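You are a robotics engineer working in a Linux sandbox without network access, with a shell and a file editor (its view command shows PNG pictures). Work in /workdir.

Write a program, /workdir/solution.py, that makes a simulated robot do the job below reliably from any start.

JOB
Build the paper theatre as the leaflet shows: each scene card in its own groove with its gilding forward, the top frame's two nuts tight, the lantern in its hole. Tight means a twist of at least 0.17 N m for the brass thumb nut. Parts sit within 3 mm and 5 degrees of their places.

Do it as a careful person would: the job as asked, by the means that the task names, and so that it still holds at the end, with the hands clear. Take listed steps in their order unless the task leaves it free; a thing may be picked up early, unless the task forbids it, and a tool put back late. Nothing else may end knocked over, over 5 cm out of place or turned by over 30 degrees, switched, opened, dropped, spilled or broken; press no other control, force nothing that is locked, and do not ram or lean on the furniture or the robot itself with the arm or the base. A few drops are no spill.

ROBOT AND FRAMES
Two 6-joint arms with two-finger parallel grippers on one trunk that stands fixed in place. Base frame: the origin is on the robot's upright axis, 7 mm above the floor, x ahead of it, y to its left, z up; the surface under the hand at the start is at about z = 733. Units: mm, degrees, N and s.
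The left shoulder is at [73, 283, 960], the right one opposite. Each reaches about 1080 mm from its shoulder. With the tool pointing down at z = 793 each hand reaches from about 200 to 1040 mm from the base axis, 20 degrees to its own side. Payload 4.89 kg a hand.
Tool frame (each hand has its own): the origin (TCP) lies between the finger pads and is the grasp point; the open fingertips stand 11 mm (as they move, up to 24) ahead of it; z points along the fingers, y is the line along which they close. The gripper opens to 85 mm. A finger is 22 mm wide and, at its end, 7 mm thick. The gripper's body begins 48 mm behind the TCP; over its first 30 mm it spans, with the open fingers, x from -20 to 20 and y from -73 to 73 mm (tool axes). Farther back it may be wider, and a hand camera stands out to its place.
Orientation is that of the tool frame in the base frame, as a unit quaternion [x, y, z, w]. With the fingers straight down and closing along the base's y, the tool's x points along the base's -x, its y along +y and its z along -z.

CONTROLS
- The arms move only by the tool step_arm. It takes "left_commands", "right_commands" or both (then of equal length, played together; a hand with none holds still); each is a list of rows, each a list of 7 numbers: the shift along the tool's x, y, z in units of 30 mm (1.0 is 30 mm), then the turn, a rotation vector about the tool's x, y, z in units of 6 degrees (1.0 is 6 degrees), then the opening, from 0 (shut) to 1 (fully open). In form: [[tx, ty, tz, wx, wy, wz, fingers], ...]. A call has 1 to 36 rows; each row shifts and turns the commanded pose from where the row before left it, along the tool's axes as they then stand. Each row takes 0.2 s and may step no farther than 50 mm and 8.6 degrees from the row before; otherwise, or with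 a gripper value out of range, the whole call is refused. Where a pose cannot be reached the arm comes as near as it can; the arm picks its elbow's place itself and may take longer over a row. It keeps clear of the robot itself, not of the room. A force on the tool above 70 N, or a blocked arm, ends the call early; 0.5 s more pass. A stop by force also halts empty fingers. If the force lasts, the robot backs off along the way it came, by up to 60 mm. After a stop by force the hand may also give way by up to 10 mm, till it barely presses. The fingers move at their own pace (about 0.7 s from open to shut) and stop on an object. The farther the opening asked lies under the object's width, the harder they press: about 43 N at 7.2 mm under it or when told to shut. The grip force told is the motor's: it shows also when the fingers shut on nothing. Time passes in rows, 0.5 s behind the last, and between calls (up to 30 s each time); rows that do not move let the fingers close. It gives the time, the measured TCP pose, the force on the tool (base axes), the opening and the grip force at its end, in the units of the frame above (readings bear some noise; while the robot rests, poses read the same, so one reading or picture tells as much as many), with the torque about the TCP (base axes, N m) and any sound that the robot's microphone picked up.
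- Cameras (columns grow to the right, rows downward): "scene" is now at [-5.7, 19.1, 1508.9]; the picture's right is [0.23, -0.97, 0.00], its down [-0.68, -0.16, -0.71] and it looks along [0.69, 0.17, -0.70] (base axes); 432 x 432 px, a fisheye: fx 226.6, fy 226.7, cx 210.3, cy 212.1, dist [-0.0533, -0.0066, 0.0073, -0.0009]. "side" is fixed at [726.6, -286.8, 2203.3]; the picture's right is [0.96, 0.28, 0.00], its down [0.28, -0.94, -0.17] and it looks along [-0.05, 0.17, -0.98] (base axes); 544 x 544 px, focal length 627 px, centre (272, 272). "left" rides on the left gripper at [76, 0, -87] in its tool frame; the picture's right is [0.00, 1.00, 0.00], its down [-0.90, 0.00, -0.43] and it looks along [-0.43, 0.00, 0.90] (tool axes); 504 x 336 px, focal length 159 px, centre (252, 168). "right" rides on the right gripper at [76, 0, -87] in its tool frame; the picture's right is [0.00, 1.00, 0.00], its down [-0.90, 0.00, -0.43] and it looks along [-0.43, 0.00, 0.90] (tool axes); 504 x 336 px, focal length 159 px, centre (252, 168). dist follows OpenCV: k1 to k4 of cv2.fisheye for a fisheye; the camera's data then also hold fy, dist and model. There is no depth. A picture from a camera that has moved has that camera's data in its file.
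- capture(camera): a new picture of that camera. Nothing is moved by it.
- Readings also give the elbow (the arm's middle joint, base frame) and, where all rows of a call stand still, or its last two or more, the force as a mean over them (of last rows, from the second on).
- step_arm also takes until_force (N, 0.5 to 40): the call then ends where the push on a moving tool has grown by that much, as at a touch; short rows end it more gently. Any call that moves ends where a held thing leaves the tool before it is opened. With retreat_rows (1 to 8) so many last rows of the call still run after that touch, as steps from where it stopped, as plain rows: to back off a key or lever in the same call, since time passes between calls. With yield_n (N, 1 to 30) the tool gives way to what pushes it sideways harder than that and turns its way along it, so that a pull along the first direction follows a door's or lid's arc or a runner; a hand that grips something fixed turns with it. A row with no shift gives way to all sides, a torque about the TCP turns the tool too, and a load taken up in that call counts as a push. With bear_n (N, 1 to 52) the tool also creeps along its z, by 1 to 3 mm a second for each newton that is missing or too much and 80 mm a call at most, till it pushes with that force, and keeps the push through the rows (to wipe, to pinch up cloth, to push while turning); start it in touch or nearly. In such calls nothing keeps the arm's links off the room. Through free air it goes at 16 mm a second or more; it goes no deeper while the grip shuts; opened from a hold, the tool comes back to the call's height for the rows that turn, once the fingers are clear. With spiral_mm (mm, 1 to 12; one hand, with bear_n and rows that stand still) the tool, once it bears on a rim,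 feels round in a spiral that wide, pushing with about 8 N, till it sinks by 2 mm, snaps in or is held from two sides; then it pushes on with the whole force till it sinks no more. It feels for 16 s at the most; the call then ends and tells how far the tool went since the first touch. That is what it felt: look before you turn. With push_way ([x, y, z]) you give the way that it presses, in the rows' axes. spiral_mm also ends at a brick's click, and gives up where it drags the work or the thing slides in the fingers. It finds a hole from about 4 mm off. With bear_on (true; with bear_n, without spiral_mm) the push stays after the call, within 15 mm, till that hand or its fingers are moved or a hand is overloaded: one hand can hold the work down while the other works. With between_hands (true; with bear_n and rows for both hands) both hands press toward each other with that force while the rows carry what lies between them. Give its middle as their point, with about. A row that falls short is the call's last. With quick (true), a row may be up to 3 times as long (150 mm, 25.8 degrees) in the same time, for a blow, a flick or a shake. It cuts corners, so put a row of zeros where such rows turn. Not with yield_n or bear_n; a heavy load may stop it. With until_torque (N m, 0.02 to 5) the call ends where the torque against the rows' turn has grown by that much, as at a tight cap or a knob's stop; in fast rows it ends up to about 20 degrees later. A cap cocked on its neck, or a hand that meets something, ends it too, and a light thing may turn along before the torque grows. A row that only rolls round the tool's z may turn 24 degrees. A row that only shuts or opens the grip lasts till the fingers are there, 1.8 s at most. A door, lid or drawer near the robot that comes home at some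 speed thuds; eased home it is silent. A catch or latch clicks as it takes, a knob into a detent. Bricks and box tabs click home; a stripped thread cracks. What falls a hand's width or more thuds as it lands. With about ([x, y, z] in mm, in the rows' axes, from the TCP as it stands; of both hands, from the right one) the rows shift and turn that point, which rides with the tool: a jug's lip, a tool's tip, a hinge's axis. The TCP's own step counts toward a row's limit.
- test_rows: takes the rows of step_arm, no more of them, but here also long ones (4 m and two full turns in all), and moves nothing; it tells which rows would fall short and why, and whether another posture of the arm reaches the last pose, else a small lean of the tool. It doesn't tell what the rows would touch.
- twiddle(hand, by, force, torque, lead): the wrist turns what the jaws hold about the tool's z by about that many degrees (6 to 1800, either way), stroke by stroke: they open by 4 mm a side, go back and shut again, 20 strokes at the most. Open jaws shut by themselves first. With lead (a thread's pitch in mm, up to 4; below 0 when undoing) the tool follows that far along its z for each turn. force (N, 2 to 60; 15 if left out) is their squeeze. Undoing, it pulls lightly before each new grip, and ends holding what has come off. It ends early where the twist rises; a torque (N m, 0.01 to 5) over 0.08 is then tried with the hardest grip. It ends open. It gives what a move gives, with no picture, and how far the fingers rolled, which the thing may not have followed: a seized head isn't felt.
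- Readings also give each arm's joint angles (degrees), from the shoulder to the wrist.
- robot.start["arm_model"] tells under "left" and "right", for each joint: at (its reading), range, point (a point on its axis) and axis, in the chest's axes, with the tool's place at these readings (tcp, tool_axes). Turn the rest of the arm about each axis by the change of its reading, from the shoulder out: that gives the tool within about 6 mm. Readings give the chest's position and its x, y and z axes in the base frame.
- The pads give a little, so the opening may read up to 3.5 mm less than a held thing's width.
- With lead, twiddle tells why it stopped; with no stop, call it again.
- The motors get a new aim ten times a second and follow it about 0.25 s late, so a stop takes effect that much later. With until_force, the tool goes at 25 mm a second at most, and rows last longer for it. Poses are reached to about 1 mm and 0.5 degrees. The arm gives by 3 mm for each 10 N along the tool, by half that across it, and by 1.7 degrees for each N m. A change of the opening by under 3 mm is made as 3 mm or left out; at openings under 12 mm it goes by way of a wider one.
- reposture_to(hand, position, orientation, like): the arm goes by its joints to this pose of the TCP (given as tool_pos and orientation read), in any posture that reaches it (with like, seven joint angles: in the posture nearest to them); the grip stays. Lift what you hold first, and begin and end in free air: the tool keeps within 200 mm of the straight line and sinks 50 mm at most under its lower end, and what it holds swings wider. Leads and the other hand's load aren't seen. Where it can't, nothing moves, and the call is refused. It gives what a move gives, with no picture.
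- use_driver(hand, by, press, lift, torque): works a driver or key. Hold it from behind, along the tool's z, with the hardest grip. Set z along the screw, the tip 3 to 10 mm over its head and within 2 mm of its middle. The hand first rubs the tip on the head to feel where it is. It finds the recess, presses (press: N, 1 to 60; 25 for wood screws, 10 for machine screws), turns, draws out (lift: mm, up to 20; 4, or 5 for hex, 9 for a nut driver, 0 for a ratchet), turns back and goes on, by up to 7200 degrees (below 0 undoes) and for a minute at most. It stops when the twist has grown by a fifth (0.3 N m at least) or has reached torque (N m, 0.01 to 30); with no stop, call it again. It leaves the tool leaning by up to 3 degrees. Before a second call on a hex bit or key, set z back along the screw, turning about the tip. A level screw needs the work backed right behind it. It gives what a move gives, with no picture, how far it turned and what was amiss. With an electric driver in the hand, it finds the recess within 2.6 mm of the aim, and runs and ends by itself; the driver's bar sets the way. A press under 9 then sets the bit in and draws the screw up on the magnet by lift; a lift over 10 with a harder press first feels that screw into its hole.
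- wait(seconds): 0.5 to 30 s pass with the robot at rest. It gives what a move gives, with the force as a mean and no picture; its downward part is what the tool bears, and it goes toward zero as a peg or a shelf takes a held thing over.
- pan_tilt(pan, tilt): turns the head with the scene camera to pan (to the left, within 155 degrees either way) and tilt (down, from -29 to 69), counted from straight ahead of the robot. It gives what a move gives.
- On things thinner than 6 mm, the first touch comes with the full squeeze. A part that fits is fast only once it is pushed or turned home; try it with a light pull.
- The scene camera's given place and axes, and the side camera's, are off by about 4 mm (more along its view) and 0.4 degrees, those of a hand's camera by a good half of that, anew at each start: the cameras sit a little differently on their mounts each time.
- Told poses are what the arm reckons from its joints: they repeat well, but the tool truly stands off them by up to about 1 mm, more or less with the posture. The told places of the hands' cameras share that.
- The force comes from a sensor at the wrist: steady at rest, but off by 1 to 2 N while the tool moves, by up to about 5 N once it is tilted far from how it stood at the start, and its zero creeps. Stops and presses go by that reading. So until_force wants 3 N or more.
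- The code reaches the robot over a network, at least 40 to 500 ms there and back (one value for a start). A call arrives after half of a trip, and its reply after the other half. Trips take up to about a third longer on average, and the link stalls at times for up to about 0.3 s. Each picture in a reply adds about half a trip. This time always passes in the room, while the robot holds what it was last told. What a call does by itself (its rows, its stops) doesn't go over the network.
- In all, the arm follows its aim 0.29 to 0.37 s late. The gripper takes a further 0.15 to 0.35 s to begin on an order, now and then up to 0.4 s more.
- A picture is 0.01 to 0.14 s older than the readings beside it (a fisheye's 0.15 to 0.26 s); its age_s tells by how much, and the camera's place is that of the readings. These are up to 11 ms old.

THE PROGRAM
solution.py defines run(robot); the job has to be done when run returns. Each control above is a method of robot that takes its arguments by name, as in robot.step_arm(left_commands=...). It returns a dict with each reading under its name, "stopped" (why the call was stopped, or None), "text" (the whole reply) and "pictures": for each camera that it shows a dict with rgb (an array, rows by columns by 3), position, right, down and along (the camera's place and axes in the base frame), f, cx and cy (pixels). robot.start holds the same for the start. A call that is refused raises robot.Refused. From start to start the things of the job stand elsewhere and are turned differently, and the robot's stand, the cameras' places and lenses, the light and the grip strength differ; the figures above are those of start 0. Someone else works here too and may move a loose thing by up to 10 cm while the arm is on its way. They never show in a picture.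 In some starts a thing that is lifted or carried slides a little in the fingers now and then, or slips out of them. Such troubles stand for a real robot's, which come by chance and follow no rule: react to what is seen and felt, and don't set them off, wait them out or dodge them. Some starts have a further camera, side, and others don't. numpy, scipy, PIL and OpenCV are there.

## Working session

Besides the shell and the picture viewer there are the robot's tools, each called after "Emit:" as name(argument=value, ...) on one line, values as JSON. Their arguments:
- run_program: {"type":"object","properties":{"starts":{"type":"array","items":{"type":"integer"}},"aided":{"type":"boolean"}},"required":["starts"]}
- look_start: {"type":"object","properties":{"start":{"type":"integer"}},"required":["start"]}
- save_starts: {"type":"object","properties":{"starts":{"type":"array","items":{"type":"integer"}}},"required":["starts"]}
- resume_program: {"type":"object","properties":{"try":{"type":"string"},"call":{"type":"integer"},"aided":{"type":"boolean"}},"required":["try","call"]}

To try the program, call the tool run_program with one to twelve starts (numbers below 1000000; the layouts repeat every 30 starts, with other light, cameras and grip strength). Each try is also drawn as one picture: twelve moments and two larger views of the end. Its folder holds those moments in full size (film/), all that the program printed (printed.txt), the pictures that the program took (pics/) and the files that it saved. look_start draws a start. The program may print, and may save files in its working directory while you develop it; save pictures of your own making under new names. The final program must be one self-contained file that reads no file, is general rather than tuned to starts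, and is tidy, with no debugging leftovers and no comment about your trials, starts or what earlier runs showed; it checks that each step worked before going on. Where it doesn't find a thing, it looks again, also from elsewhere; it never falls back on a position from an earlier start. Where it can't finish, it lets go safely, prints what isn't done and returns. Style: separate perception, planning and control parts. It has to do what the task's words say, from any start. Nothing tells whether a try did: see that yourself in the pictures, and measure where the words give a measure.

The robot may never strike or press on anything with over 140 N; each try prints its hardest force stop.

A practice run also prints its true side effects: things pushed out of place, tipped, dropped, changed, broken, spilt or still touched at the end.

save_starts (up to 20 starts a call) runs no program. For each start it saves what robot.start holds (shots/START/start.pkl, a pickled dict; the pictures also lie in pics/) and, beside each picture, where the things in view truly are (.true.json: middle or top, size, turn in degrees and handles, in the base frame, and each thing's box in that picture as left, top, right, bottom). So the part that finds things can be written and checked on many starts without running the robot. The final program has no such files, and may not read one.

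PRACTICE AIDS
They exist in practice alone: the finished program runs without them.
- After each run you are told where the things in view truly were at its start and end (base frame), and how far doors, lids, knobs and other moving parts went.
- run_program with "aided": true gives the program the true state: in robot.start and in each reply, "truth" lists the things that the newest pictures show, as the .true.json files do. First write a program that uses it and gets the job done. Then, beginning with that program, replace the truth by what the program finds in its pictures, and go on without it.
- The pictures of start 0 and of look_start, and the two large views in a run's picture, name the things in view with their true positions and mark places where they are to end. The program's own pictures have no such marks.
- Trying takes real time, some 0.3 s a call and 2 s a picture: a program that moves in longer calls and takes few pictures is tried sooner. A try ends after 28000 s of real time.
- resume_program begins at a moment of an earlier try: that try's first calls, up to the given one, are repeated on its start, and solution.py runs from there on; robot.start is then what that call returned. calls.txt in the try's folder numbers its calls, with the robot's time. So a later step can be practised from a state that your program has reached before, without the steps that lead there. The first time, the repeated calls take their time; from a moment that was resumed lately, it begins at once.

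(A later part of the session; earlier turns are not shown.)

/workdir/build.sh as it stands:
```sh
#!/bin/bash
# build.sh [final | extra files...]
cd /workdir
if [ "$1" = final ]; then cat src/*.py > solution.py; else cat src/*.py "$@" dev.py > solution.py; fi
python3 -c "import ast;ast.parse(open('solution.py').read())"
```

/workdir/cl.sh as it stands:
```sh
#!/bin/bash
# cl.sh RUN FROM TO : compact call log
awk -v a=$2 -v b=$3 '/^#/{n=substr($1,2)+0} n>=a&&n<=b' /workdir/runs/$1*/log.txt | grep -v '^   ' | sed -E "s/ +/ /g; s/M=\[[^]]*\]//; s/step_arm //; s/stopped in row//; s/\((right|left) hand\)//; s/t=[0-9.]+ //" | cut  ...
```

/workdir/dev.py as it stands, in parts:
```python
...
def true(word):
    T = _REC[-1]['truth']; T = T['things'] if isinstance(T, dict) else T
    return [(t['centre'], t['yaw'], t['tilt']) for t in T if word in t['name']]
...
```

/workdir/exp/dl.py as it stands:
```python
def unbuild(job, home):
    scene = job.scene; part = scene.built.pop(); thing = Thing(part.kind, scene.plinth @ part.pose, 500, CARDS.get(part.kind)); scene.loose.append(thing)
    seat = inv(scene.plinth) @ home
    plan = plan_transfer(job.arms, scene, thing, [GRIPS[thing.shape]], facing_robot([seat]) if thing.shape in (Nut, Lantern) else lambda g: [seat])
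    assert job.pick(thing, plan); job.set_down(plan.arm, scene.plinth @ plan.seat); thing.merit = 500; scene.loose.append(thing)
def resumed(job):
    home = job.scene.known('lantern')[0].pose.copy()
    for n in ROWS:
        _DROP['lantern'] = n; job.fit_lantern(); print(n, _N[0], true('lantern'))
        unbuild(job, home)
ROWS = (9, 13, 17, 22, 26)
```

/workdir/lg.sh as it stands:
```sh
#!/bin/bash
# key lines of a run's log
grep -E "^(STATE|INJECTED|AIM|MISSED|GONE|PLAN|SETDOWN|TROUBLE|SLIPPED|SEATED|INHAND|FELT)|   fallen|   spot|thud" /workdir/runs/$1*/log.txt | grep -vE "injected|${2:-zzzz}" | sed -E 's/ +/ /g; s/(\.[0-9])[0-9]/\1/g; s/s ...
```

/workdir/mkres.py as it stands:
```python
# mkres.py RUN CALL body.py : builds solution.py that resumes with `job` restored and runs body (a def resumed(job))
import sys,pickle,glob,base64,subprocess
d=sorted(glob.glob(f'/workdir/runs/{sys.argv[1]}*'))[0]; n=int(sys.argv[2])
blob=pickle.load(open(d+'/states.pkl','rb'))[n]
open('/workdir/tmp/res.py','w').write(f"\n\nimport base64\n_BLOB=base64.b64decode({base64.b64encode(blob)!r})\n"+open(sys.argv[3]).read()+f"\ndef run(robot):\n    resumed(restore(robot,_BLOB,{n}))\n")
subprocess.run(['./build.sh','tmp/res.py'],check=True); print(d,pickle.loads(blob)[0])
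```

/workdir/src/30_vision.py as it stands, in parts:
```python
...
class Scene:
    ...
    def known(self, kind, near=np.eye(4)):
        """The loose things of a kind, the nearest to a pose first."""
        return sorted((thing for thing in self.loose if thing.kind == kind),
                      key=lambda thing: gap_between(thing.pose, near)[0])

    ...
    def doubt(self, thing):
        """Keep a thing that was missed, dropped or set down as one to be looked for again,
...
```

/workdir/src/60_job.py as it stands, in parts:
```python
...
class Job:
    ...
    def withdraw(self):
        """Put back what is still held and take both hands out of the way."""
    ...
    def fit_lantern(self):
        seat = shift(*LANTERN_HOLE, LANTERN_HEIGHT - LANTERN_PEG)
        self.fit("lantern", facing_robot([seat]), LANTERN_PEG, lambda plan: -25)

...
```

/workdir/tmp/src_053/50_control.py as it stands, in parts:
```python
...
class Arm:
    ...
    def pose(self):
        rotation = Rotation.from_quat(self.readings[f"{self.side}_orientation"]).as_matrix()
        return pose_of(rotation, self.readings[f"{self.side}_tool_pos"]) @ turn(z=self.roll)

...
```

```bash
cd /workdir && ls runs | tail -8 && ./cl.sh 058 570 584 && tail -3 runs/058*/calls.txt && sed -n 575,584p runs/058*/calls.txt | cut -c1-150
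```

```text
053_start62
053_start63
053_start64
054_start55
055_start36
056_start36
057_start50
058_start36
#570 right n=5 {'bear_n': 5} p=[ 559.4 -423.5 826.1] w=14.0 F=[-0.2 -1.7 3.9]  G=40.0 
#571 right n=5 p=[ 559.7 -423.7 825.1] w=26.9 F=[ 0.8 -1.7 1.1]  G=0.1 
#572 right n=5 p=[ 559.1 -423.3 854.6] w=26.9 F=[ 0.2 -1.1 -0.5]  G=0.0 
STATE 572 ('fit_lantern',)
PLAN lantern [ -59.11 -353.98 53.96 -0.13 -0.61 -119.8 ] right grasp [-4.27 0. 6.15] pick -115.06 put -0.0 lean 10.0 2.17
#573 right n=5 p=[ 559.1 -423.3 854.5] w=34.7 F=[ 0.2 -0.9 -0.3]  G=0.0 
#574 right n=32 p=[ 563.2 -418.2 870.8] w=34.7 F=[-0.5 -0.6 0.8]  G=0.1 
TAKE
AIM lantern [-0.16 -0.02 -0.62] 0 0 toy street lantern
#576 right n=2 p=[ 562.5 -417.5 854.1] w=34.7 F=[-0.1 -0.2 0.7]  G=0.1 
#577 right n=12 {'until_force': 5} p=[ 562.5 -417.2 826.5] w=34.7 F=[ 0.2 -1. 0.2]  G=0.1 
#578 right n=5 p=[ 562.5 -417.2 826.5] w=14.0 F=[ 0. -0.7 0.3]  G=40.5 
#579 right n=8 p=[ 562.2 -417.3 866.4] w=14.0 F=[-0.4 -0.4 -0.3]  G=39.7 
#580 right n=12 p=[ 496.9 -238.9 866.5] w=18.7 F=[ 0. -0.2 0.2]  G=0.2 
INJECTED lantern 9
SLIPPED ('injected',) ['line_up:1743', 'travel:1511', 'move:1418', '_play2:2083']
#581 right n=5 p=[ 496.9 -238.8 866.6] w=85.0 F=[ 0.1 0.2 -0.3]  G=0.2 
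#582 right n=13 p=[ 480.1 -245.2 955.8] w=85.0 F=[-0.5 -0.7 -0.1]  G=0.1 
#584 right n=4 p=[ 515.8 -196.7 925.1] w=85.0 F=[-0.5 -1.4 0.1]  G=0.1 
585 1625.2 s capture
586 1627.1 s step_arm
587 1627.2 s capture
575 1605.7 s capture
576 1606.8 s step_arm
577 1609.9 s step_arm
578 1612.0 s step_arm
579 1614.3 s step_arm
580 1617.5 s step_arm
581 1620.0 s step_arm
582 1623.3 s step_arm
583 1623.4 s capture
584 1625.1 s step_arm
```

```bash
cd /workdir && cat > exp/ls1.py <<'E'
def resumed(job):
    scene = job.scene; _N[0] = 580
    for a in job.arms: a.asked_opening = min(a.opening, 85)
    t = scene.known('lantern')[0]; t.pose[:2, 3] = job.arms[0].pose[:2, 3]
    scene.doubt(t); job.fit_lantern(); print(true('lantern')); job.withdraw()
E
python3 mkres.py 058_start36 572 exp/ls1.py
```

```text
/workdir/runs/058_start36 ('fit_lantern',)
```

Emit:
resume_program(try="058_start36", call=580, aided=true)

```text
start 36: the program ran to its end; ended at 1775 s after 65 calls; force stops 0; side effects: none; picture: runs/059_start36/film.png
truly, at the start (base frame, mm): grooved wall middle [607.0, 175.0, 801.0], turned -175.0 degrees; grooved wall middle [608.0, -297.0, 801.0], turned -175.0 degrees; sky scene card middle [559.0, -301.0, 796.0], turned -85.0 degrees; hill scene card middle [519.0, 167.0, 796.0], turned -85.0 degrees; town scene card middle [440.0, 160.0, 796.0], turned -85.0 degrees; forest scene card middle [520.0, -305.0, 796.0], turned -85.0 degrees; fence scene card middle [558.0, 170.0, 796.0], turned -85.0 degrees; curtain scene card middle [482.0, -308.0, 796.0], turned -85.0 degrees; arch scene card middle [478.0, 163.0, 796.0], turned -85.0 degrees; top frame middle [722.0, -293.0, 752.0], turned -76.0 degrees; toy street lantern middle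 [561.0, -422.0, 787.0], turned -85.0 degrees; brass thumb nut middle [625.0, 350.0, 755.0], turned -24.0 degrees; brass thumb nut middle [756.0, -9.0, 755.0], turned -42.0 degrees; theatre plinth middle [590.0, -63.0, 812.0], turned -85.0 degrees; leaflet middle [923.0, -11.0, 881.0], turned -78.0 degrees; fibre paste jar lid middle [953.0, 491.0, 810.0], turned -81.0 degrees
truly, at the end (base frame, mm): grooved wall middle [600.0, 8.0, 806.0], turned -85.0 degrees; grooved wall middle [611.0, -131.0, 806.0], turned 95.0 degrees; sky scene card middle [653.0, -59.0, 809.0], turned -86.0 degrees; hill scene card middle [637.0, -60.0, 809.0], turned -86.0 degrees; town scene card middle [621.0, -60.0, 809.0], turned -86.0 degrees; forest scene card middle [606.0, -62.0, 809.0], turned -85.0 degrees; fence scene card middle [590.0, -63.0, 809.0], turned -85.0 degrees; curtain scene card middle [573.0, -64.0, 809.0], turned -85.0 degrees; arch scene card middle [558.0, -66.0, 809.0], turned -86.0 degrees; top frame middle [606.0, -63.0, 858.0], turned 94.0 degrees; toy street lantern middle [515.0, -27.0, 792.0], turned -11.0 degrees; brass thumb nut middle [598.0, 26.0, 870.0], turned -32.0 degrees; brass thumb nut middle [612.0, -149.0, 870.0], turned 10.0 degrees
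[([515.0, -27.0, 792.0], -11.0, 0)]
```

```bash
cd /workdir && ./lg.sh 059 | head -40; ./cl.sh 059 588 606
```

```text
STATE 580 ('fit_lantern',)
 spot Lantern [583, 585, 587]
 fallen Lantern [583, 585, 587] [ 498.5 -226.3 764.3] tilt 70 146; [ 498.6 -226.3 764.2] tilt 70 144; [ 498.5 -226.3 764.2] tilt 70 138;
PLAN lantern-FALLEN [-108.1 -123.1 -13.2 -89.3 80.3 62.2] NONE
PLAN lantern-FALLEN [-108.1 -123.1 -13.2 -89.3 80.3 62.2] right grasp [-13.3 0. -33.5 ] pick 11.0 put -0.0 lean 90.0 0.7
AIM lantern fallen [ 0.8 0.0 -0.3] 111 112 toy street lantern
SETDOWN
INHAND Lantern 596 [-0.0 -0.0 0.2] TRUE lantern off [0.5 0.2 0.6] tilt 91 est [ 0.1 -0.0 -0.0]
 spot Lantern [610, 612, 614]
 fallen Lantern [610, 612, 614] [454.6 -75. 754.8] tilt 88 107; [454.6 -75.0 754.9] tilt 88 103; [454.6 -75. 754.8] tilt 88 103;
PLAN lantern-FALLEN [-136.5 33.5 -9.7 -68.3 67.3 71.1 ] NONE
PLAN lantern-FALLEN [-136.5 33.5 -9.7 -68.3 67.3 71.1 ] right grasp [-21.0 0. -32.7] pick 95.6 put 60.2 lean 70.0 -4.6
PLAN lantern [-94.3 71.9 250. 0. 0. 60.2] left grasp [4.2 0. 6.1] pick -115.0 put -0.0 lean 10.0 1.5
PLAN lantern-FALLEN [-136.5 33.5 -9.7 -68.3 67.3 71.1 ] right grasp [-20.7 0. -36.4] pick 95.6 put 60.2 lean 80.0 -5.5
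PLAN lantern [-94.3 71.9 250. 0. 0. 60.2] left grasp [4.2 0. 6.1] pick -115.0 put -0.0 lean 10.0 1.9
PLAN lantern-FALLEN [-136.5 33.5 -9.7 -68.3 67.3 71.1 ] right grasp [-21.0 0. -32.7] pick -84.3 put -119.7 lean 70.0 -4.9
PLAN lantern [-94.3 71.9 250. 0. 0. 60.2] left grasp [4.2 0. 6.1] pick -115.0 put -0.0 lean 10.0 1.5
PLAN lantern-FALLEN [-136.5 33.5 -9.7 -68.3 67.3 71.1 ] right grasp [-20.7 0. -36.4] pick -84.3 put -119.7 lean 80.0 -6.2
PLAN lantern [-94.3 71.9 250. 0. 0. 60.2] left grasp [4.2 0. 6.1] pick -115.0 put -0.0 lean 10.0 1.9
PLAN lantern-FALLEN [-136.5 33.5 -9.7 -68.3 67.3 71.1 ] left grasp [-21.0 0. -32.7] pick 95.6 put -69.7 lean 70.0 -4.6
PLAN lantern [-94.3 71.9 250. 0. 0. -69.7] right grasp [4.2 0. 6.1] pick 115.0 put -0.0 lean 10.0 1.5
PLAN lantern-FALLEN [-136.5 33.5 -9.7 -68.3 67.3 71.1 ] left grasp [-20.7 0. -36.4] pick 95.6 put -69.7 lean 80.0 -5.5
PLAN lantern [-94.3 71.9 250. 0. 0. -69.7] right grasp [4.2 0. 6.1] pick 115.0 put -0.0 lean 10.0 1.9
PLAN lantern-FALLEN [-136.5 33.5 -9.7 -68.3 67.3 71.1 ] left grasp [-21.0 0. -32.7] pick -84.3 put 110.2 lean 70.0 -4.9
PLAN lantern [-94.3 71.9 250. 0. 0. -69.7] right grasp [4.2 0. 6.1] pick 115.0 put -0.0 lean 10.0 1.5
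PLAN lantern-FALLEN [-136.5 33.5 -9.7 -68.3 67.3 71.1 ] left grasp [-20.7 0. -36.4] pick -84.3 put 110.2 lean 80.0 -6.2
PLAN lantern [-94.3 71.9 250. 0. 0. -69.7] right grasp [4.2 0. 6.1] pick 115.0 put -0.0 lean 10.0 1.9
AIM lantern fallen [ 0.1 0.7 -0.0] 89 90 toy street lantern
INHAND Lantern 623 [-0.0 -1.2 0.0] TRUE lantern off [ 0.6 -0.6 -0.2] tilt 1 est [-0.1 0. 0.0]
AIM lantern [-0.3 0.7 0.5] 1 1 toy street lantern
INHAND Lantern 634 [-0.3 -2.5 -0. ] TRUE lantern off [0.2 0.3 0.6] tilt 2 est [-1.1 0.1 0.9]
INHAND Lantern 636 [-0.3 -2.7 -0. ] TRUE lantern off [0.2 1.1 0.4] tilt 0 est [-1.3 0.1 0.9]
SEATED lantern [ 0.0 -0.1 0.3 -0.0 -0.0 0. ]
#588 right n=5 p=[ 576.2 -277.7 915.9] w=77.2 F=[ 0. -0.7 0.5]  G=0.1 
#589 right n=10 p=[ 494.1 -206.1 819.4] w=77.2 F=[-0.1 -0.3 -0.5]  G=0.1 
TAKE
AIM lantern fallen [ 0.81 0.03 -0.38] 111 112 toy street lantern
#591 right n=2 p=[ 495.8 -207.5 812.9] w=77.2 F=[-0.5 0.3 -0.9]  G=0.1 
#592 right n=16 {'until_force': 5} p=[ 498.1 -220.9 777.3] w=77.2 F=[-0.4 0.2 -0.7]  G=0.0 
#593 right n=5 p=[ 498.5 -221.2 778. ] w=66.7 F=[-0.4 -0.4 1.2]  G=39.2 
#594 right n=8 p=[ 498.3 -221.3 817.2] w=66.7 F=[ 0.4 0.5 -1.3]  G=40.2 
SETDOWN
#595 right n=8 p=[456.1 -75.1 813.8] w=66.7 F=[ 0.2 -0.8 0. ]  G=39.6 
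INHAND Lantern 596 [-0.06 -0.05 0.21] TRUE lantern off [0.54 0.22 0.61] tilt 91 est [ 0.16 -0.04 -0.07]
#597 right n=4 p=[456. -75.5 819.3] w=66.7 F=[ 0. -1.2 -0.3]  G=40.0 
#598 right n=4 p=[456.4 -74.3 818.8] w=66.7 F=[-0.2 -0.8 0. ]  G=39.0 
#599 right n=4 p=[456.4 -74.8 818.7] w=66.7 F=[ 0.4 -0.5 0.5]  G=40.0 
#600 right n=4 p=[456.4 -74.8 818.9] w=66.7 F=[ 0.7 -1.2 0.4]  G=38.5 
#601 right n=4 p=[456.3 -74.8 818.7] w=66.7 F=[ 0.2 -0.9 0.5]  G=39.4 
#602 right n=4 p=[456.1 -75.4 818.7] w=66.7 F=[ 0.5 -0.9 -0.3]  G=39.9 
#603 right n=36 {'until_force': 4} p=[456.3 -75.5 782.5] w=66.7 F=[ 0. -1.1 1. ]  G=39.3 
#604 right n=17 {'until_force': 4} p=[456.5 -75.4 770.1] w=66.7 F=[ 0.2 -1.2 0.4]  G=39.4  16 : TOUCH 
#605 right n=5 {'bear_n': 5} p=[456.5 -75.3 770. ] w=66.7 F=[-0.5 -1.7 3.5]  G=39.3 
#606 right n=5 p=[456.5 -75.2 767.7] w=76.8 F=[-0.3 -1.1 0.3]  G=0.0 
```

View /workdir/runs/059_start36/film.png

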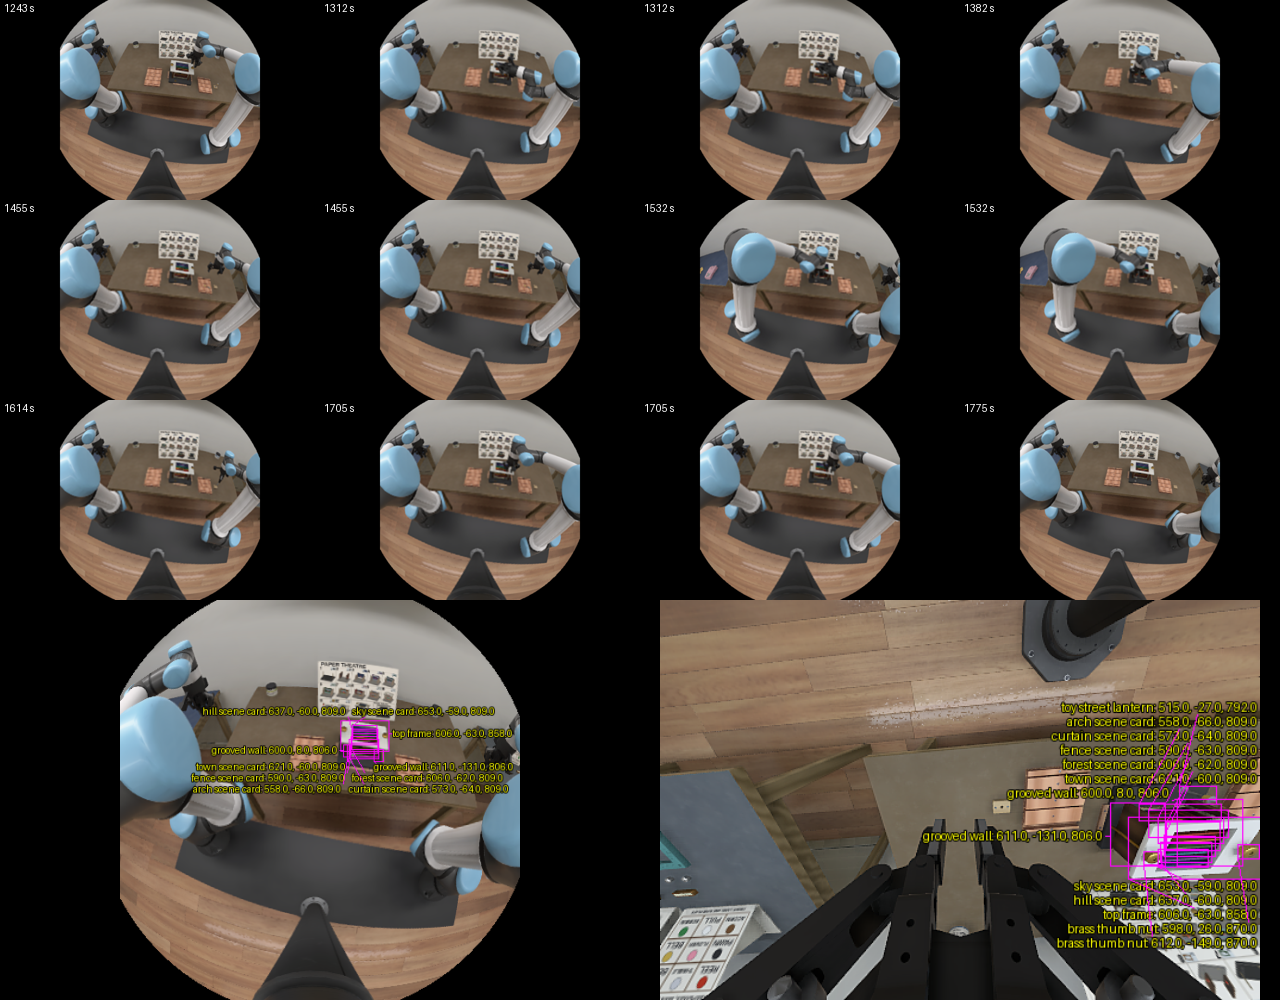

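```bash
cd /workdir && sed -i 's/^ROWS = .*/ROWS = (13, 17, 22, 26, 11)/' exp/dl.py && python3 mkres.py 033_start36 421 exp/dl.py
```

```text
/workdir/runs/033_start36 ('fit_lantern',)
```

Emit:
resume_program(try="033_start36", call=421, aided=true)

```text
start 36: the program ran to its end; ended at 1625 s after 169 calls; force stops 0; side effects: none; picture: runs/060_start36/film.png
truly, at the start (base frame, mm): grooved wall middle [607.0, 175.0, 801.0], turned -175.0 degrees; grooved wall middle [608.0, -297.0, 801.0], turned -175.0 degrees; sky scene card middle [559.0, -301.0, 796.0], turned -85.0 degrees; hill scene card middle [519.0, 167.0, 796.0], turned -85.0 degrees; town scene card middle [440.0, 160.0, 796.0], turned -85.0 degrees; forest scene card middle [520.0, -305.0, 796.0], turned -85.0 degrees; fence scene card middle [558.0, 170.0, 796.0], turned -85.0 degrees; curtain scene card middle [482.0, -308.0, 796.0], turned -85.0 degrees; arch scene card middle [478.0, 163.0, 796.0], turned -85.0 degrees; top frame middle [722.0, -293.0, 752.0], turned -76.0 degrees; toy street lantern middle [561.0, -422.0, 787.0], turned -85.0 degrees; brass thumb nut middle [625.0, 350.0, 755.0], turned -24.0 degrees; brass thumb nut middle [756.0, -9.0, 755.0], turned -42.0 degrees; theatre plinth middle [590.0, -63.0, 812.0], turned -85.0 degrees; leaflet middle [923.0, -11.0, 881.0], turned -78.0 degrees; fibre paste jar lid middle [953.0, 491.0, 810.0], turned -81.0 degrees
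truly, at the end (base frame, mm): grooved wall middle [600.0, 8.0, 806.0], turned -85.0 degrees; grooved wall middle [611.0, -131.0, 806.0], turned 95.0 degrees; sky scene card middle [653.0, -59.0, 809.0], turned -86.0 degrees; hill scene card middle [637.0, -60.0, 809.0], turned -86.0 degrees; town scene card middle [621.0, -60.0, 809.0], turned -86.0 degrees; forest scene card middle [606.0, -62.0, 809.0], turned -85.0 degrees; fence scene card middle [590.0, -63.0, 809.0], turned -85.0 degrees; curtain scene card middle [574.0, -63.0, 809.0], turned -85.0 degrees; arch scene card middle [558.0, -67.0, 809.0], turned -86.0 degrees; top frame middle [606.0, -63.0, 858.0], turned 94.0 degrees; brass thumb nut middle [598.0, 26.0, 870.0], turned -32.0 degrees; soft gel jar lid middle [1061.0, -524.0, 810.0], turned -76.0 degrees; soft gel jar middle [1061.0, -524.0, 781.0], turned -76.0 degrees
FAILED Trouble('the part was not found')
```

```bash
cd /workdir && ./lg.sh 060 '^PLAN' | head -50
```

```text
STATE 421 ('fit_lantern',)
AIM lantern [-0.3 0.0 -0.6] 0 0 toy street lantern
INJECTED lantern 5
 spot Lantern [432, 434, 436]
 fallen Lantern [432, 434, 436] [ 514.0 -334.7 775.9] tilt 89 85; [ 514.0 -334.7 776.1] tilt 89 75; [ 514.0 -334.7 776.1 ] tilt 89 73;
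AIM lantern fallen [-0.1 -0.2 1.2] 92 90 toy street lantern
INHAND Lantern 445 [ 0.1 -2.7 -0.2] TRUE lantern off [-0.2 -0.0 1.3] tilt 2 est [-1.8 0.0 3.5]
AIM lantern [1.1 2.3 0.6] 3 2 toy street lantern
INHAND Lantern 455 [ 0.0 -2.2 -0. ] TRUE lantern off [-2.1 0.5 1.5] tilt 0 est [-1.1 0.0 -2.4]
INHAND Lantern 457 [ 0.1 -2.3 -0. ] TRUE lantern off [-2.3 0.6 1.0] tilt 1 est [-1.1 0.0 -2.5 ]
INHAND Lantern 467 [-0.0 -1.9 -0. ] TRUE lantern off [-2.3 1.0 1.2] tilt 2 est [-0.9 0.0 -2.5]
INHAND Lantern 469 [ 0.0 -2.3 -0. ] TRUE lantern off [-1.6 0.7 1.4] tilt 2 est [-1.1 0.0 -2.4]
INHAND Lantern 480 [ 6.5 -4.6 -0. ] TRUE lantern off [-1.8 -1.9 -3.8 ] tilt 8 est [-2.2 -3.2 1.9]
INHAND Lantern 482 [ 6.6 -4.9 -0. ] TRUE lantern off [-0.8 -2.4 -3.4] tilt 7 est [-2.3 -3.3 1.8]
SEATED lantern None
AIM lantern [ -97.1 -204.2 -30.7] 92 0 grooved wall
MISSED lantern
 spot Lantern [509, 511, 513]
 fallen Lantern [509, 511, 513]
 spot Lantern [517, 519, 521]
 fallen Lantern [517, 519, 521]
 spot Lantern [525, 527, 529]
 fallen Lantern [525, 527, 529]
 spot Lantern [533, 535, 537]
 fallen Lantern [533, 535, 537]
 spot Lantern [541, 543, 545]
 fallen Lantern [541, 543, 545]
 spot Lantern [549, 551, 553]
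 fallen Lantern [549, 551, 553]
 spot Lantern [556, 558, 560]
 fallen Lantern [556, 558, 560]
 spot Lantern [564, 566, 568]
 fallen Lantern [564, 566, 568]
 spot Lantern [571, 573, 575]
 fallen Lantern [571, 573, 575]
 spot Lantern [579, 581, 583]
 fallen Lantern [579, 581, 583]
 spot Lantern [586, 588, 590]
 fallen Lantern [586, 588, 590]
TROUBLE ('the part was not found',) ['g:2046', 'fit_lantern:1894', 'fit:1858', 'locate:1619']
TROUBLE Trouble('the part was not found') ['run:2120', 'run:1975', 'resumed:1970', 'g:2046', 'fit_lantern:1894', 'fit:1858', 'locate:1619']
```

```bash
cd /workdir && cat off.py
```

```text
# offline helpers: exec the sources
import glob,pickle,json,os
exec(''.join(open(f).read() for f in sorted(glob.glob('/workdir/src/*.py'))))
np.set_printoptions(precision=2,suppress=True,linewidth=200)
def from_pic(p,pos,w):
    axes=np.array([p[n] for n in("right","down","along")]).T
    R=Rotation.from_matrix(axes@CAMERA_MOUNT[:3,:3].T).as_matrix()
    return View(p['rgb'].astype('f4'),p['f'],np.array([p['cx'],p['cy']])-.5,pose_of(R,pos),CAMERA_MOUNT,w,np.zeros(3))
def start_view(s,h):
    d=pickle.load(open(f'/workdir/shots/{s}/start.pkl','rb')); return from_pic(d['pictures'][h],d[h+'_tool_pos'],85.2)
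def things(s):
    th={}
    for c in('scene','side','right','left'):
        for t in json.load(open(f'/workdir/shots/{s%30}/pics/000_{c}.true.json'))['things']: th[(t['name'],tuple(t['centre']))]=t
    return list(th.values())
def true_plinth(s):
    t=[t for t in things(s) if t['name']=='theatre plinth'][0]; return shift(*t['centre'][:2],t['foot_top_z'][0]+PLINTH_HEIGHT)@turn(z=t['yaw']+90)
def rundir(r): return sorted(glob.glob(f'/workdir/runs/{r}*' if '_' not in str(r) else f'/workdir/runs/{r}'))[0]
def states(r): return {k:pickle.loads(b) for k,b in pickle.load(open(rundir(r)+'/states.pkl','rb')).items()}
def scene_at(r,n):
    S=states(r); st=S[max([k for k in S if k<=n],default=min(S))]; sc=Scene(st[1],[Thing(*t) for t in st[3]],[Thing(*t) for t in st[4]],[Thing(*t) for t in st[5]] if isinstance(st[5],list) else []); return sc
def views(r):
    rec,ov=pickle.load(open(rundir(r)+'/views.pkl','rb')); V={}
    for q in rec:
        v=View(cv2.imdecode(q['jpg'],1).astype('f4'),q['focal'],q['centre'],q['tool'],q['mount'],q['opening'],None); v.n=q['n']; v.side=q['side']; v.ov=ov.get(v.n,{}); v.truth=q['truth']; v.grey=q.get('grey'); V[v.n]=v
    S=states(r)
    if S:
        g=S[min(S)][2]
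        for v in V.values(): v.grey=g[v.side=='left'] if isinstance(g,list) else g
    return V
def show(v,k=2,crop=None,ov=True,gamma=.75,flip=False):
    im=cv2.resize((255*(np.clip(v.image[...,::-1],0,255)/255)**gamma).astype('u1'),None,fx=k,fy=k,interpolation=cv2.INTER_CUBIC)
    if ov:
        for px,m in getattr(v,'ov',{}).values():
            for u,e in zip(px,m): cv2.circle(im,tuple(int(x) for x in np.round(((u+.5)*k-.5)*8)),8,(0,255,0) if abs(e)<.6 else (0,0,255),-1,cv2.LINE_AA,3)
    if crop: im=im[int(crop[1]*k):int(crop[3]*k),int(crop[0]*k):int(crop[2]*k)].copy()
    if flip: im=im[::-1,::-1].copy()
    cv2.putText(im,str(getattr(v,'n','')),(3,14),0,.5,(0,255,255),1)
    return im
def overlay(v,shape,pose,blockers=(),name='o'):
    pts,nn,found,_=match_edges(v,shape,pose,1.5,blockers); px=v.pixels(apply(inv(v.camera)@pose,pts))
    if not hasattr(v,'ov'): v.ov={}
    v.ov[name]=(px,(px*nn).sum(1)-found)
def sheet(ims,cols,out='/workdir/tmp/a.png'):
    H=max(i.shape[0] for i in ims);W=max(i.shape[1] for i in ims); rows=(len(ims)+cols-1)//cols
    S=np.zeros((rows*H,cols*W,3),np.uint8)
    for k,i in enumerate(ims): S[k//cols*H:k//cols*H+i.shape[0],k%cols*W:k%cols*W+i.shape[1]]=i
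    cv2.imwrite(out,S)

def crop_at(v,p,half=30,k=6,ov=False):
    u=v.pixels(apply(inv(v.camera),p)); x,y=int(np.clip(u[0]-half,0,504-2*half)),int(np.clip(u[1]-half,0,336-2*half))
    return show(v,k,(x,y,x+2*half,y+2*half),ov=ov)
def startno(d): return int(d.split('start')[-1])
def surveyed(d):
    """views with calibrated mounts and rolls, and the plinth"""
    V=views(os.path.basename(d)); s=startno(d); P=true_plinth(s); out={}
    for h in('right','left'):
        vs=[v for v in V.values() if v.side==h]; m=calibrate_mount(vs[1:4])
        for v in vs: v.mount=m
        P=spot(vs[1:2],Plinth,shift(z=735))[0].pose
        r,P=calibrate_roll(vs[1:],P)
        for v in vs: v.tool=v.tool@turn(z=r)
        out[h]=(vs,level(P))
    return out
def tr(v,w): return [t for t in ((v.truth['things'] if isinstance(v.truth,dict) else v.truth) or []) if w in t['name']]
class FakeArm:
    def __init__(s,start,side): s.side=side; s.sign=1 if side=='left' else -1; s.kinematics=Kinematics(start,side)
def arms_of(r):
    st=next(iter(states(r).values()))[-1]; return [FakeArm(st,h) for h in ('right','left')]
```

```bash
cd /workdir && ./cl.sh 060 444 508
```

```text
#444 right n=19 p=[482.3 -20. 984.3] w=5.1 F=[ 2.5 -1.3 2.6]  G=37.6 
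INHAND Lantern 445 [ 0.13 -2.73 -0.24] TRUE lantern off [-0.29 -0.01 1.32] tilt 2 est [-1.8 0.01 3.59]
#446 left n=5 p=[ 430. 519.1 1067.7] w=34.3 F=[1.4 0.1 1.2]  G=0.0 
#447 left n=18 p=[ 493.4 5.5 1068.8] w=34.3 F=[1. 0.1 0.7]  G=0.0 
AIM lantern [1.13 2.39 0.66] 3 2 toy street lantern
#448 left n=2 p=[ 494.4 5.8 1051.1] w=34.3 F=[1.2 0.3 0.9]  G=0.0 
#449 left n=12 {'until_force': 5} p=[ 494.8 5.4 1023.4] w=34.3 F=[1.1 0.4 0.7]  G=0.0 
#450 left n=5 p=[ 494.7 5.4 1023.5] w=14.4 F=[0.4 0.3 1. ]  G=40.2 
#451 right n=5 p=[482.8 -19.2 984.1] w=19.9 F=[ 2.6 -1.1 3.1]  G=0.1 
#452 right n=9 p=[ 458.8 -70. 1004.3] w=19.9 F=[ 3.1 -1.1 2.3]  G=0.1 
#453 right n=14 p=[ 427.9 -520.3 1065.6] w=19.9 F=[ 0.3 -0.8 0.6]  G=0.1 
#454 left n=24 p=[513.4 -51. 862.8] w=14.4 F=[1. 0.8 1.6]  G=39.9 
INHAND Lantern 455 [ 0.03 -2.29 -0. ] TRUE lantern off [-2.1 0.51 1.51] tilt 0 est [-1.11 0.02 -2.42]
#456 left n=5 p=[512.6 -27.2 848.5] w=14.4 F=[0.7 0.1 1. ]  G=39.7 
INHAND Lantern 457 [ 0.1 -2.37 -0. ] TRUE lantern off [-2.36 0.62 1.04] tilt 1 est [-1.17 0.03 -2.5 ]
LINEUP [512.64 -27.68 830.1 ]
#458 left n=4 p=[513.3 -27.3 848. ] w=14.4 F=[0.5 1. 1.6]  G=40.1 
#459 left n=4 p=[512.4 -27.2 847.8] w=14.4 F=[0.7 0.9 1. ]  G=40.0 
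#460 left n=4 p=[512.4 -28.7 847.7] w=14.4 F=[0.9 0.7 0.9]  G=39.6 
#461 left n=4 p=[512.4 -27.5 846.9] w=14.4 F=[0.9 1.1 0.8]  G=39.1 
#462 left n=4 p=[512.6 -27.2 847.9] w=14.4 F=[0.6 0.9 0.9]  G=39.5 
#463 left n=4 p=[512.7 -28.1 847.5] w=14.4 F=[0.8 0.6 1. ]  G=40.0 
#464 left n=13 {'until_force': 4} p=[513.8 -28. 840.4] w=14.4 F=[0.8 0.7 1.3]  G=40.4  12 : TOUCH 
#465 left n=5 {'bear_n': 5} p=[513.9 -28.1 840.3] w=14.4 F=[0.6 1.3 5.4]  G=39.9 
#466 left n=6 p=[513.7 -52.7 857.7] w=14.4 F=[0.8 0.8 0.6]  G=39.4 
INHAND Lantern 467 [-0.01 -1.97 -0. ] TRUE lantern off [-2.3 1.07 1.23] tilt 2 est [-0.96 0.04 -2.58]
#468 left n=5 p=[513.4 -27. 849. ] w=14.4 F=[0.9 0.5 1.2]  G=40.0 
INHAND Lantern 469 [ 0.03 -2.35 -0. ] TRUE lantern off [-1.68 0.74 1.42] tilt 2 est [-1.16 0.06 -2.48]
LINEUP [512.66 -27.69 830.26]
#470 left n=4 p=[512.8 -27.3 848.1] w=14.4 F=[1.2 0.4 0.9]  G=40.1 
#471 left n=4 p=[512.6 -28.1 848. ] w=14.4 F=[1.1 1.2 1.4]  G=39.2 
#472 left n=4 p=[512.3 -27.7 847.1] w=14.4 F=[1. 0.6 1.2]  G=39.9 
#473 left n=4 p=[512.5 -27.5 847.1] w=14.4 F=[1.1 1. 0.6]  G=39.7 
#474 left n=4 p=[513. -28.4 848.5] w=14.4 F=[0.8 1.1 1.3]  G=40.0 
#475 left n=4 p=[512.6 -27.7 847.2] w=14.4 F=[1.2 1. 1.1]  G=39.7 
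#476 left n=13 {'until_force': 4} p=[513.1 -27.5 839.9] w=14.4 F=[0.9 0.9 1.1]  G=40.0  11 : TOUCH 
#477 left n=5 {'bear_n': 5} p=[513.2 -27.6 839.9] w=14.4 F=[0.1 1.3 4.9]  G=39.7 
#478 left n=5 {'bear_n': 8, 'spiral_mm': 4} p=[515.5 -23.9 835. ] w=13.7 F=[0. 2.8 9.5]  G=39.6 the left tool went since the first touch: [2.2, 4.0, -4.9]
#479 left n=6 p=[514.7 -53.5 856.8] w=13.7 F=[1.2 0.9 1.1]  G=39.8 
INHAND Lantern 480 [ 6.59 -4.61 -0. ] TRUE lantern off [-1.88 -1.95 -3.8 ] tilt 8 est [-2.22 -3.29 1.98]
#481 left n=5 p=[513.5 -28.7 853.4] w=13.7 F=[1.3 0.4 1.5]  G=39.6 
INHAND Lantern 482 [ 6.67 -4.9 -0. ] TRUE lantern off [-0.87 -2.4 -3.48] tilt 7 est [-2.36 -3.33 1.83]
LINEUP [513.25 -29.13 834.66]
#483 left n=4 p=[513.3 -29.1 849.1] w=13.7 F=[1.7 0.9 1.5]  G=39.4 
#484 left n=4 p=[514.4 -28.5 850.1] w=13.7 F=[1.5 0.4 1.3]  G=39.5 
#485 left n=4 p=[513.4 -29.4 849.8] w=13.7 F=[1. 0.3 1.4]  G=39.5 
#486 left n=4 p=[514.3 -28.5 849.6] w=13.7 F=[1.7 0.5 1.5]  G=39.4 
#487 left n=4 p=[513.6 -29.8 849.4] w=13.7 F=[1.6 0.8 1.2]  G=39.7 
#488 left n=4 p=[514.3 -28.7 849.6] w=13.7 F=[1.4 0.7 1.3]  G=40.1 
#489 left n=13 {'until_force': 4} p=[513.7 -28.9 837.1] w=13.7 F=[1.3 0.9 1.1]  G=40.3 
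#490 left n=10 {'until_force': 4} p=[513.7 -29. 835.2] w=13.7 F=[1.4 0.8 1.6]  G=39.4  5 : TOUCH 
#491 left n=5 {'bear_n': 5} p=[513.8 -29. 835.2] w=13.7 F=[1. 1.1 4. ]  G=39.7 
#492 left n=5 p=[513.4 -28.7 833.6] w=27.3 F=[2. 1.1 1.3]  G=0.0 
#493 left n=5 p=[514.3 -28.3 863.6] w=27.3 F=[1.7 0.5 0.7]  G=0.0 
#494 left n=7 p=[547.3 -41.5 926.7] w=27.3 F=[1.1 0.4 1.3]  G=0.0 
SEATED lantern None
#496 left n=4 p=[516.4 -27.6 955.9] w=27.3 F=[1.4 0. 1.1]  G=0.1 
SEATED lantern None
#498 left n=4 p=[488. -59.5 925.1] w=27.3 F=[1.9 1. 1.4]  G=0.0 
SEATED lantern None
#500 left n=5 p=[488.2 -59.4 925.2] w=27.3 F=[1.4 1. 1.6]  G=0.0 
#501 left n=6 p=[513.6 -29.2 880.6] w=27.3 F=[0.5 1.1 1.6]  G=0.1 
TAKE
AIM lantern [ -97.1 -204.23 -30.74] 92 0 grooved wall
#502 left n=2 p=[513.6 -29.1 863.2] w=27.3 F=[1.4 0.6 1.2]  G=0.1 
#503 left n=12 {'until_force': 5} p=[514. -29.5 835.3] w=27.3 F=[1.3 0.7 1.6]  G=0.0 
#504 left n=5 p=[514. -29.2 835.3] w=0.0 F=[1.4 0.5 1. ]  G=30.9 
#505 left n=5 p=[514. -29.2 835.3] w=26.9 F=[1. 0.7 1.4]  G=0.1 
#506 left n=4 p=[513.4 -29.1 883. ] w=26.9 F=[1.3 0.8 1.3]  G=0.0 
MISSED lantern
#507 left n=5 p=[513.5 -29.1 883.2] w=85.0 F=[1.3 0.4 1.5]  G=0.0 
#508 left n=6 p=[497.2 -28.7 955.4] w=85.0 F=[1.1 0.3 1.3]  G=0.0 
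```

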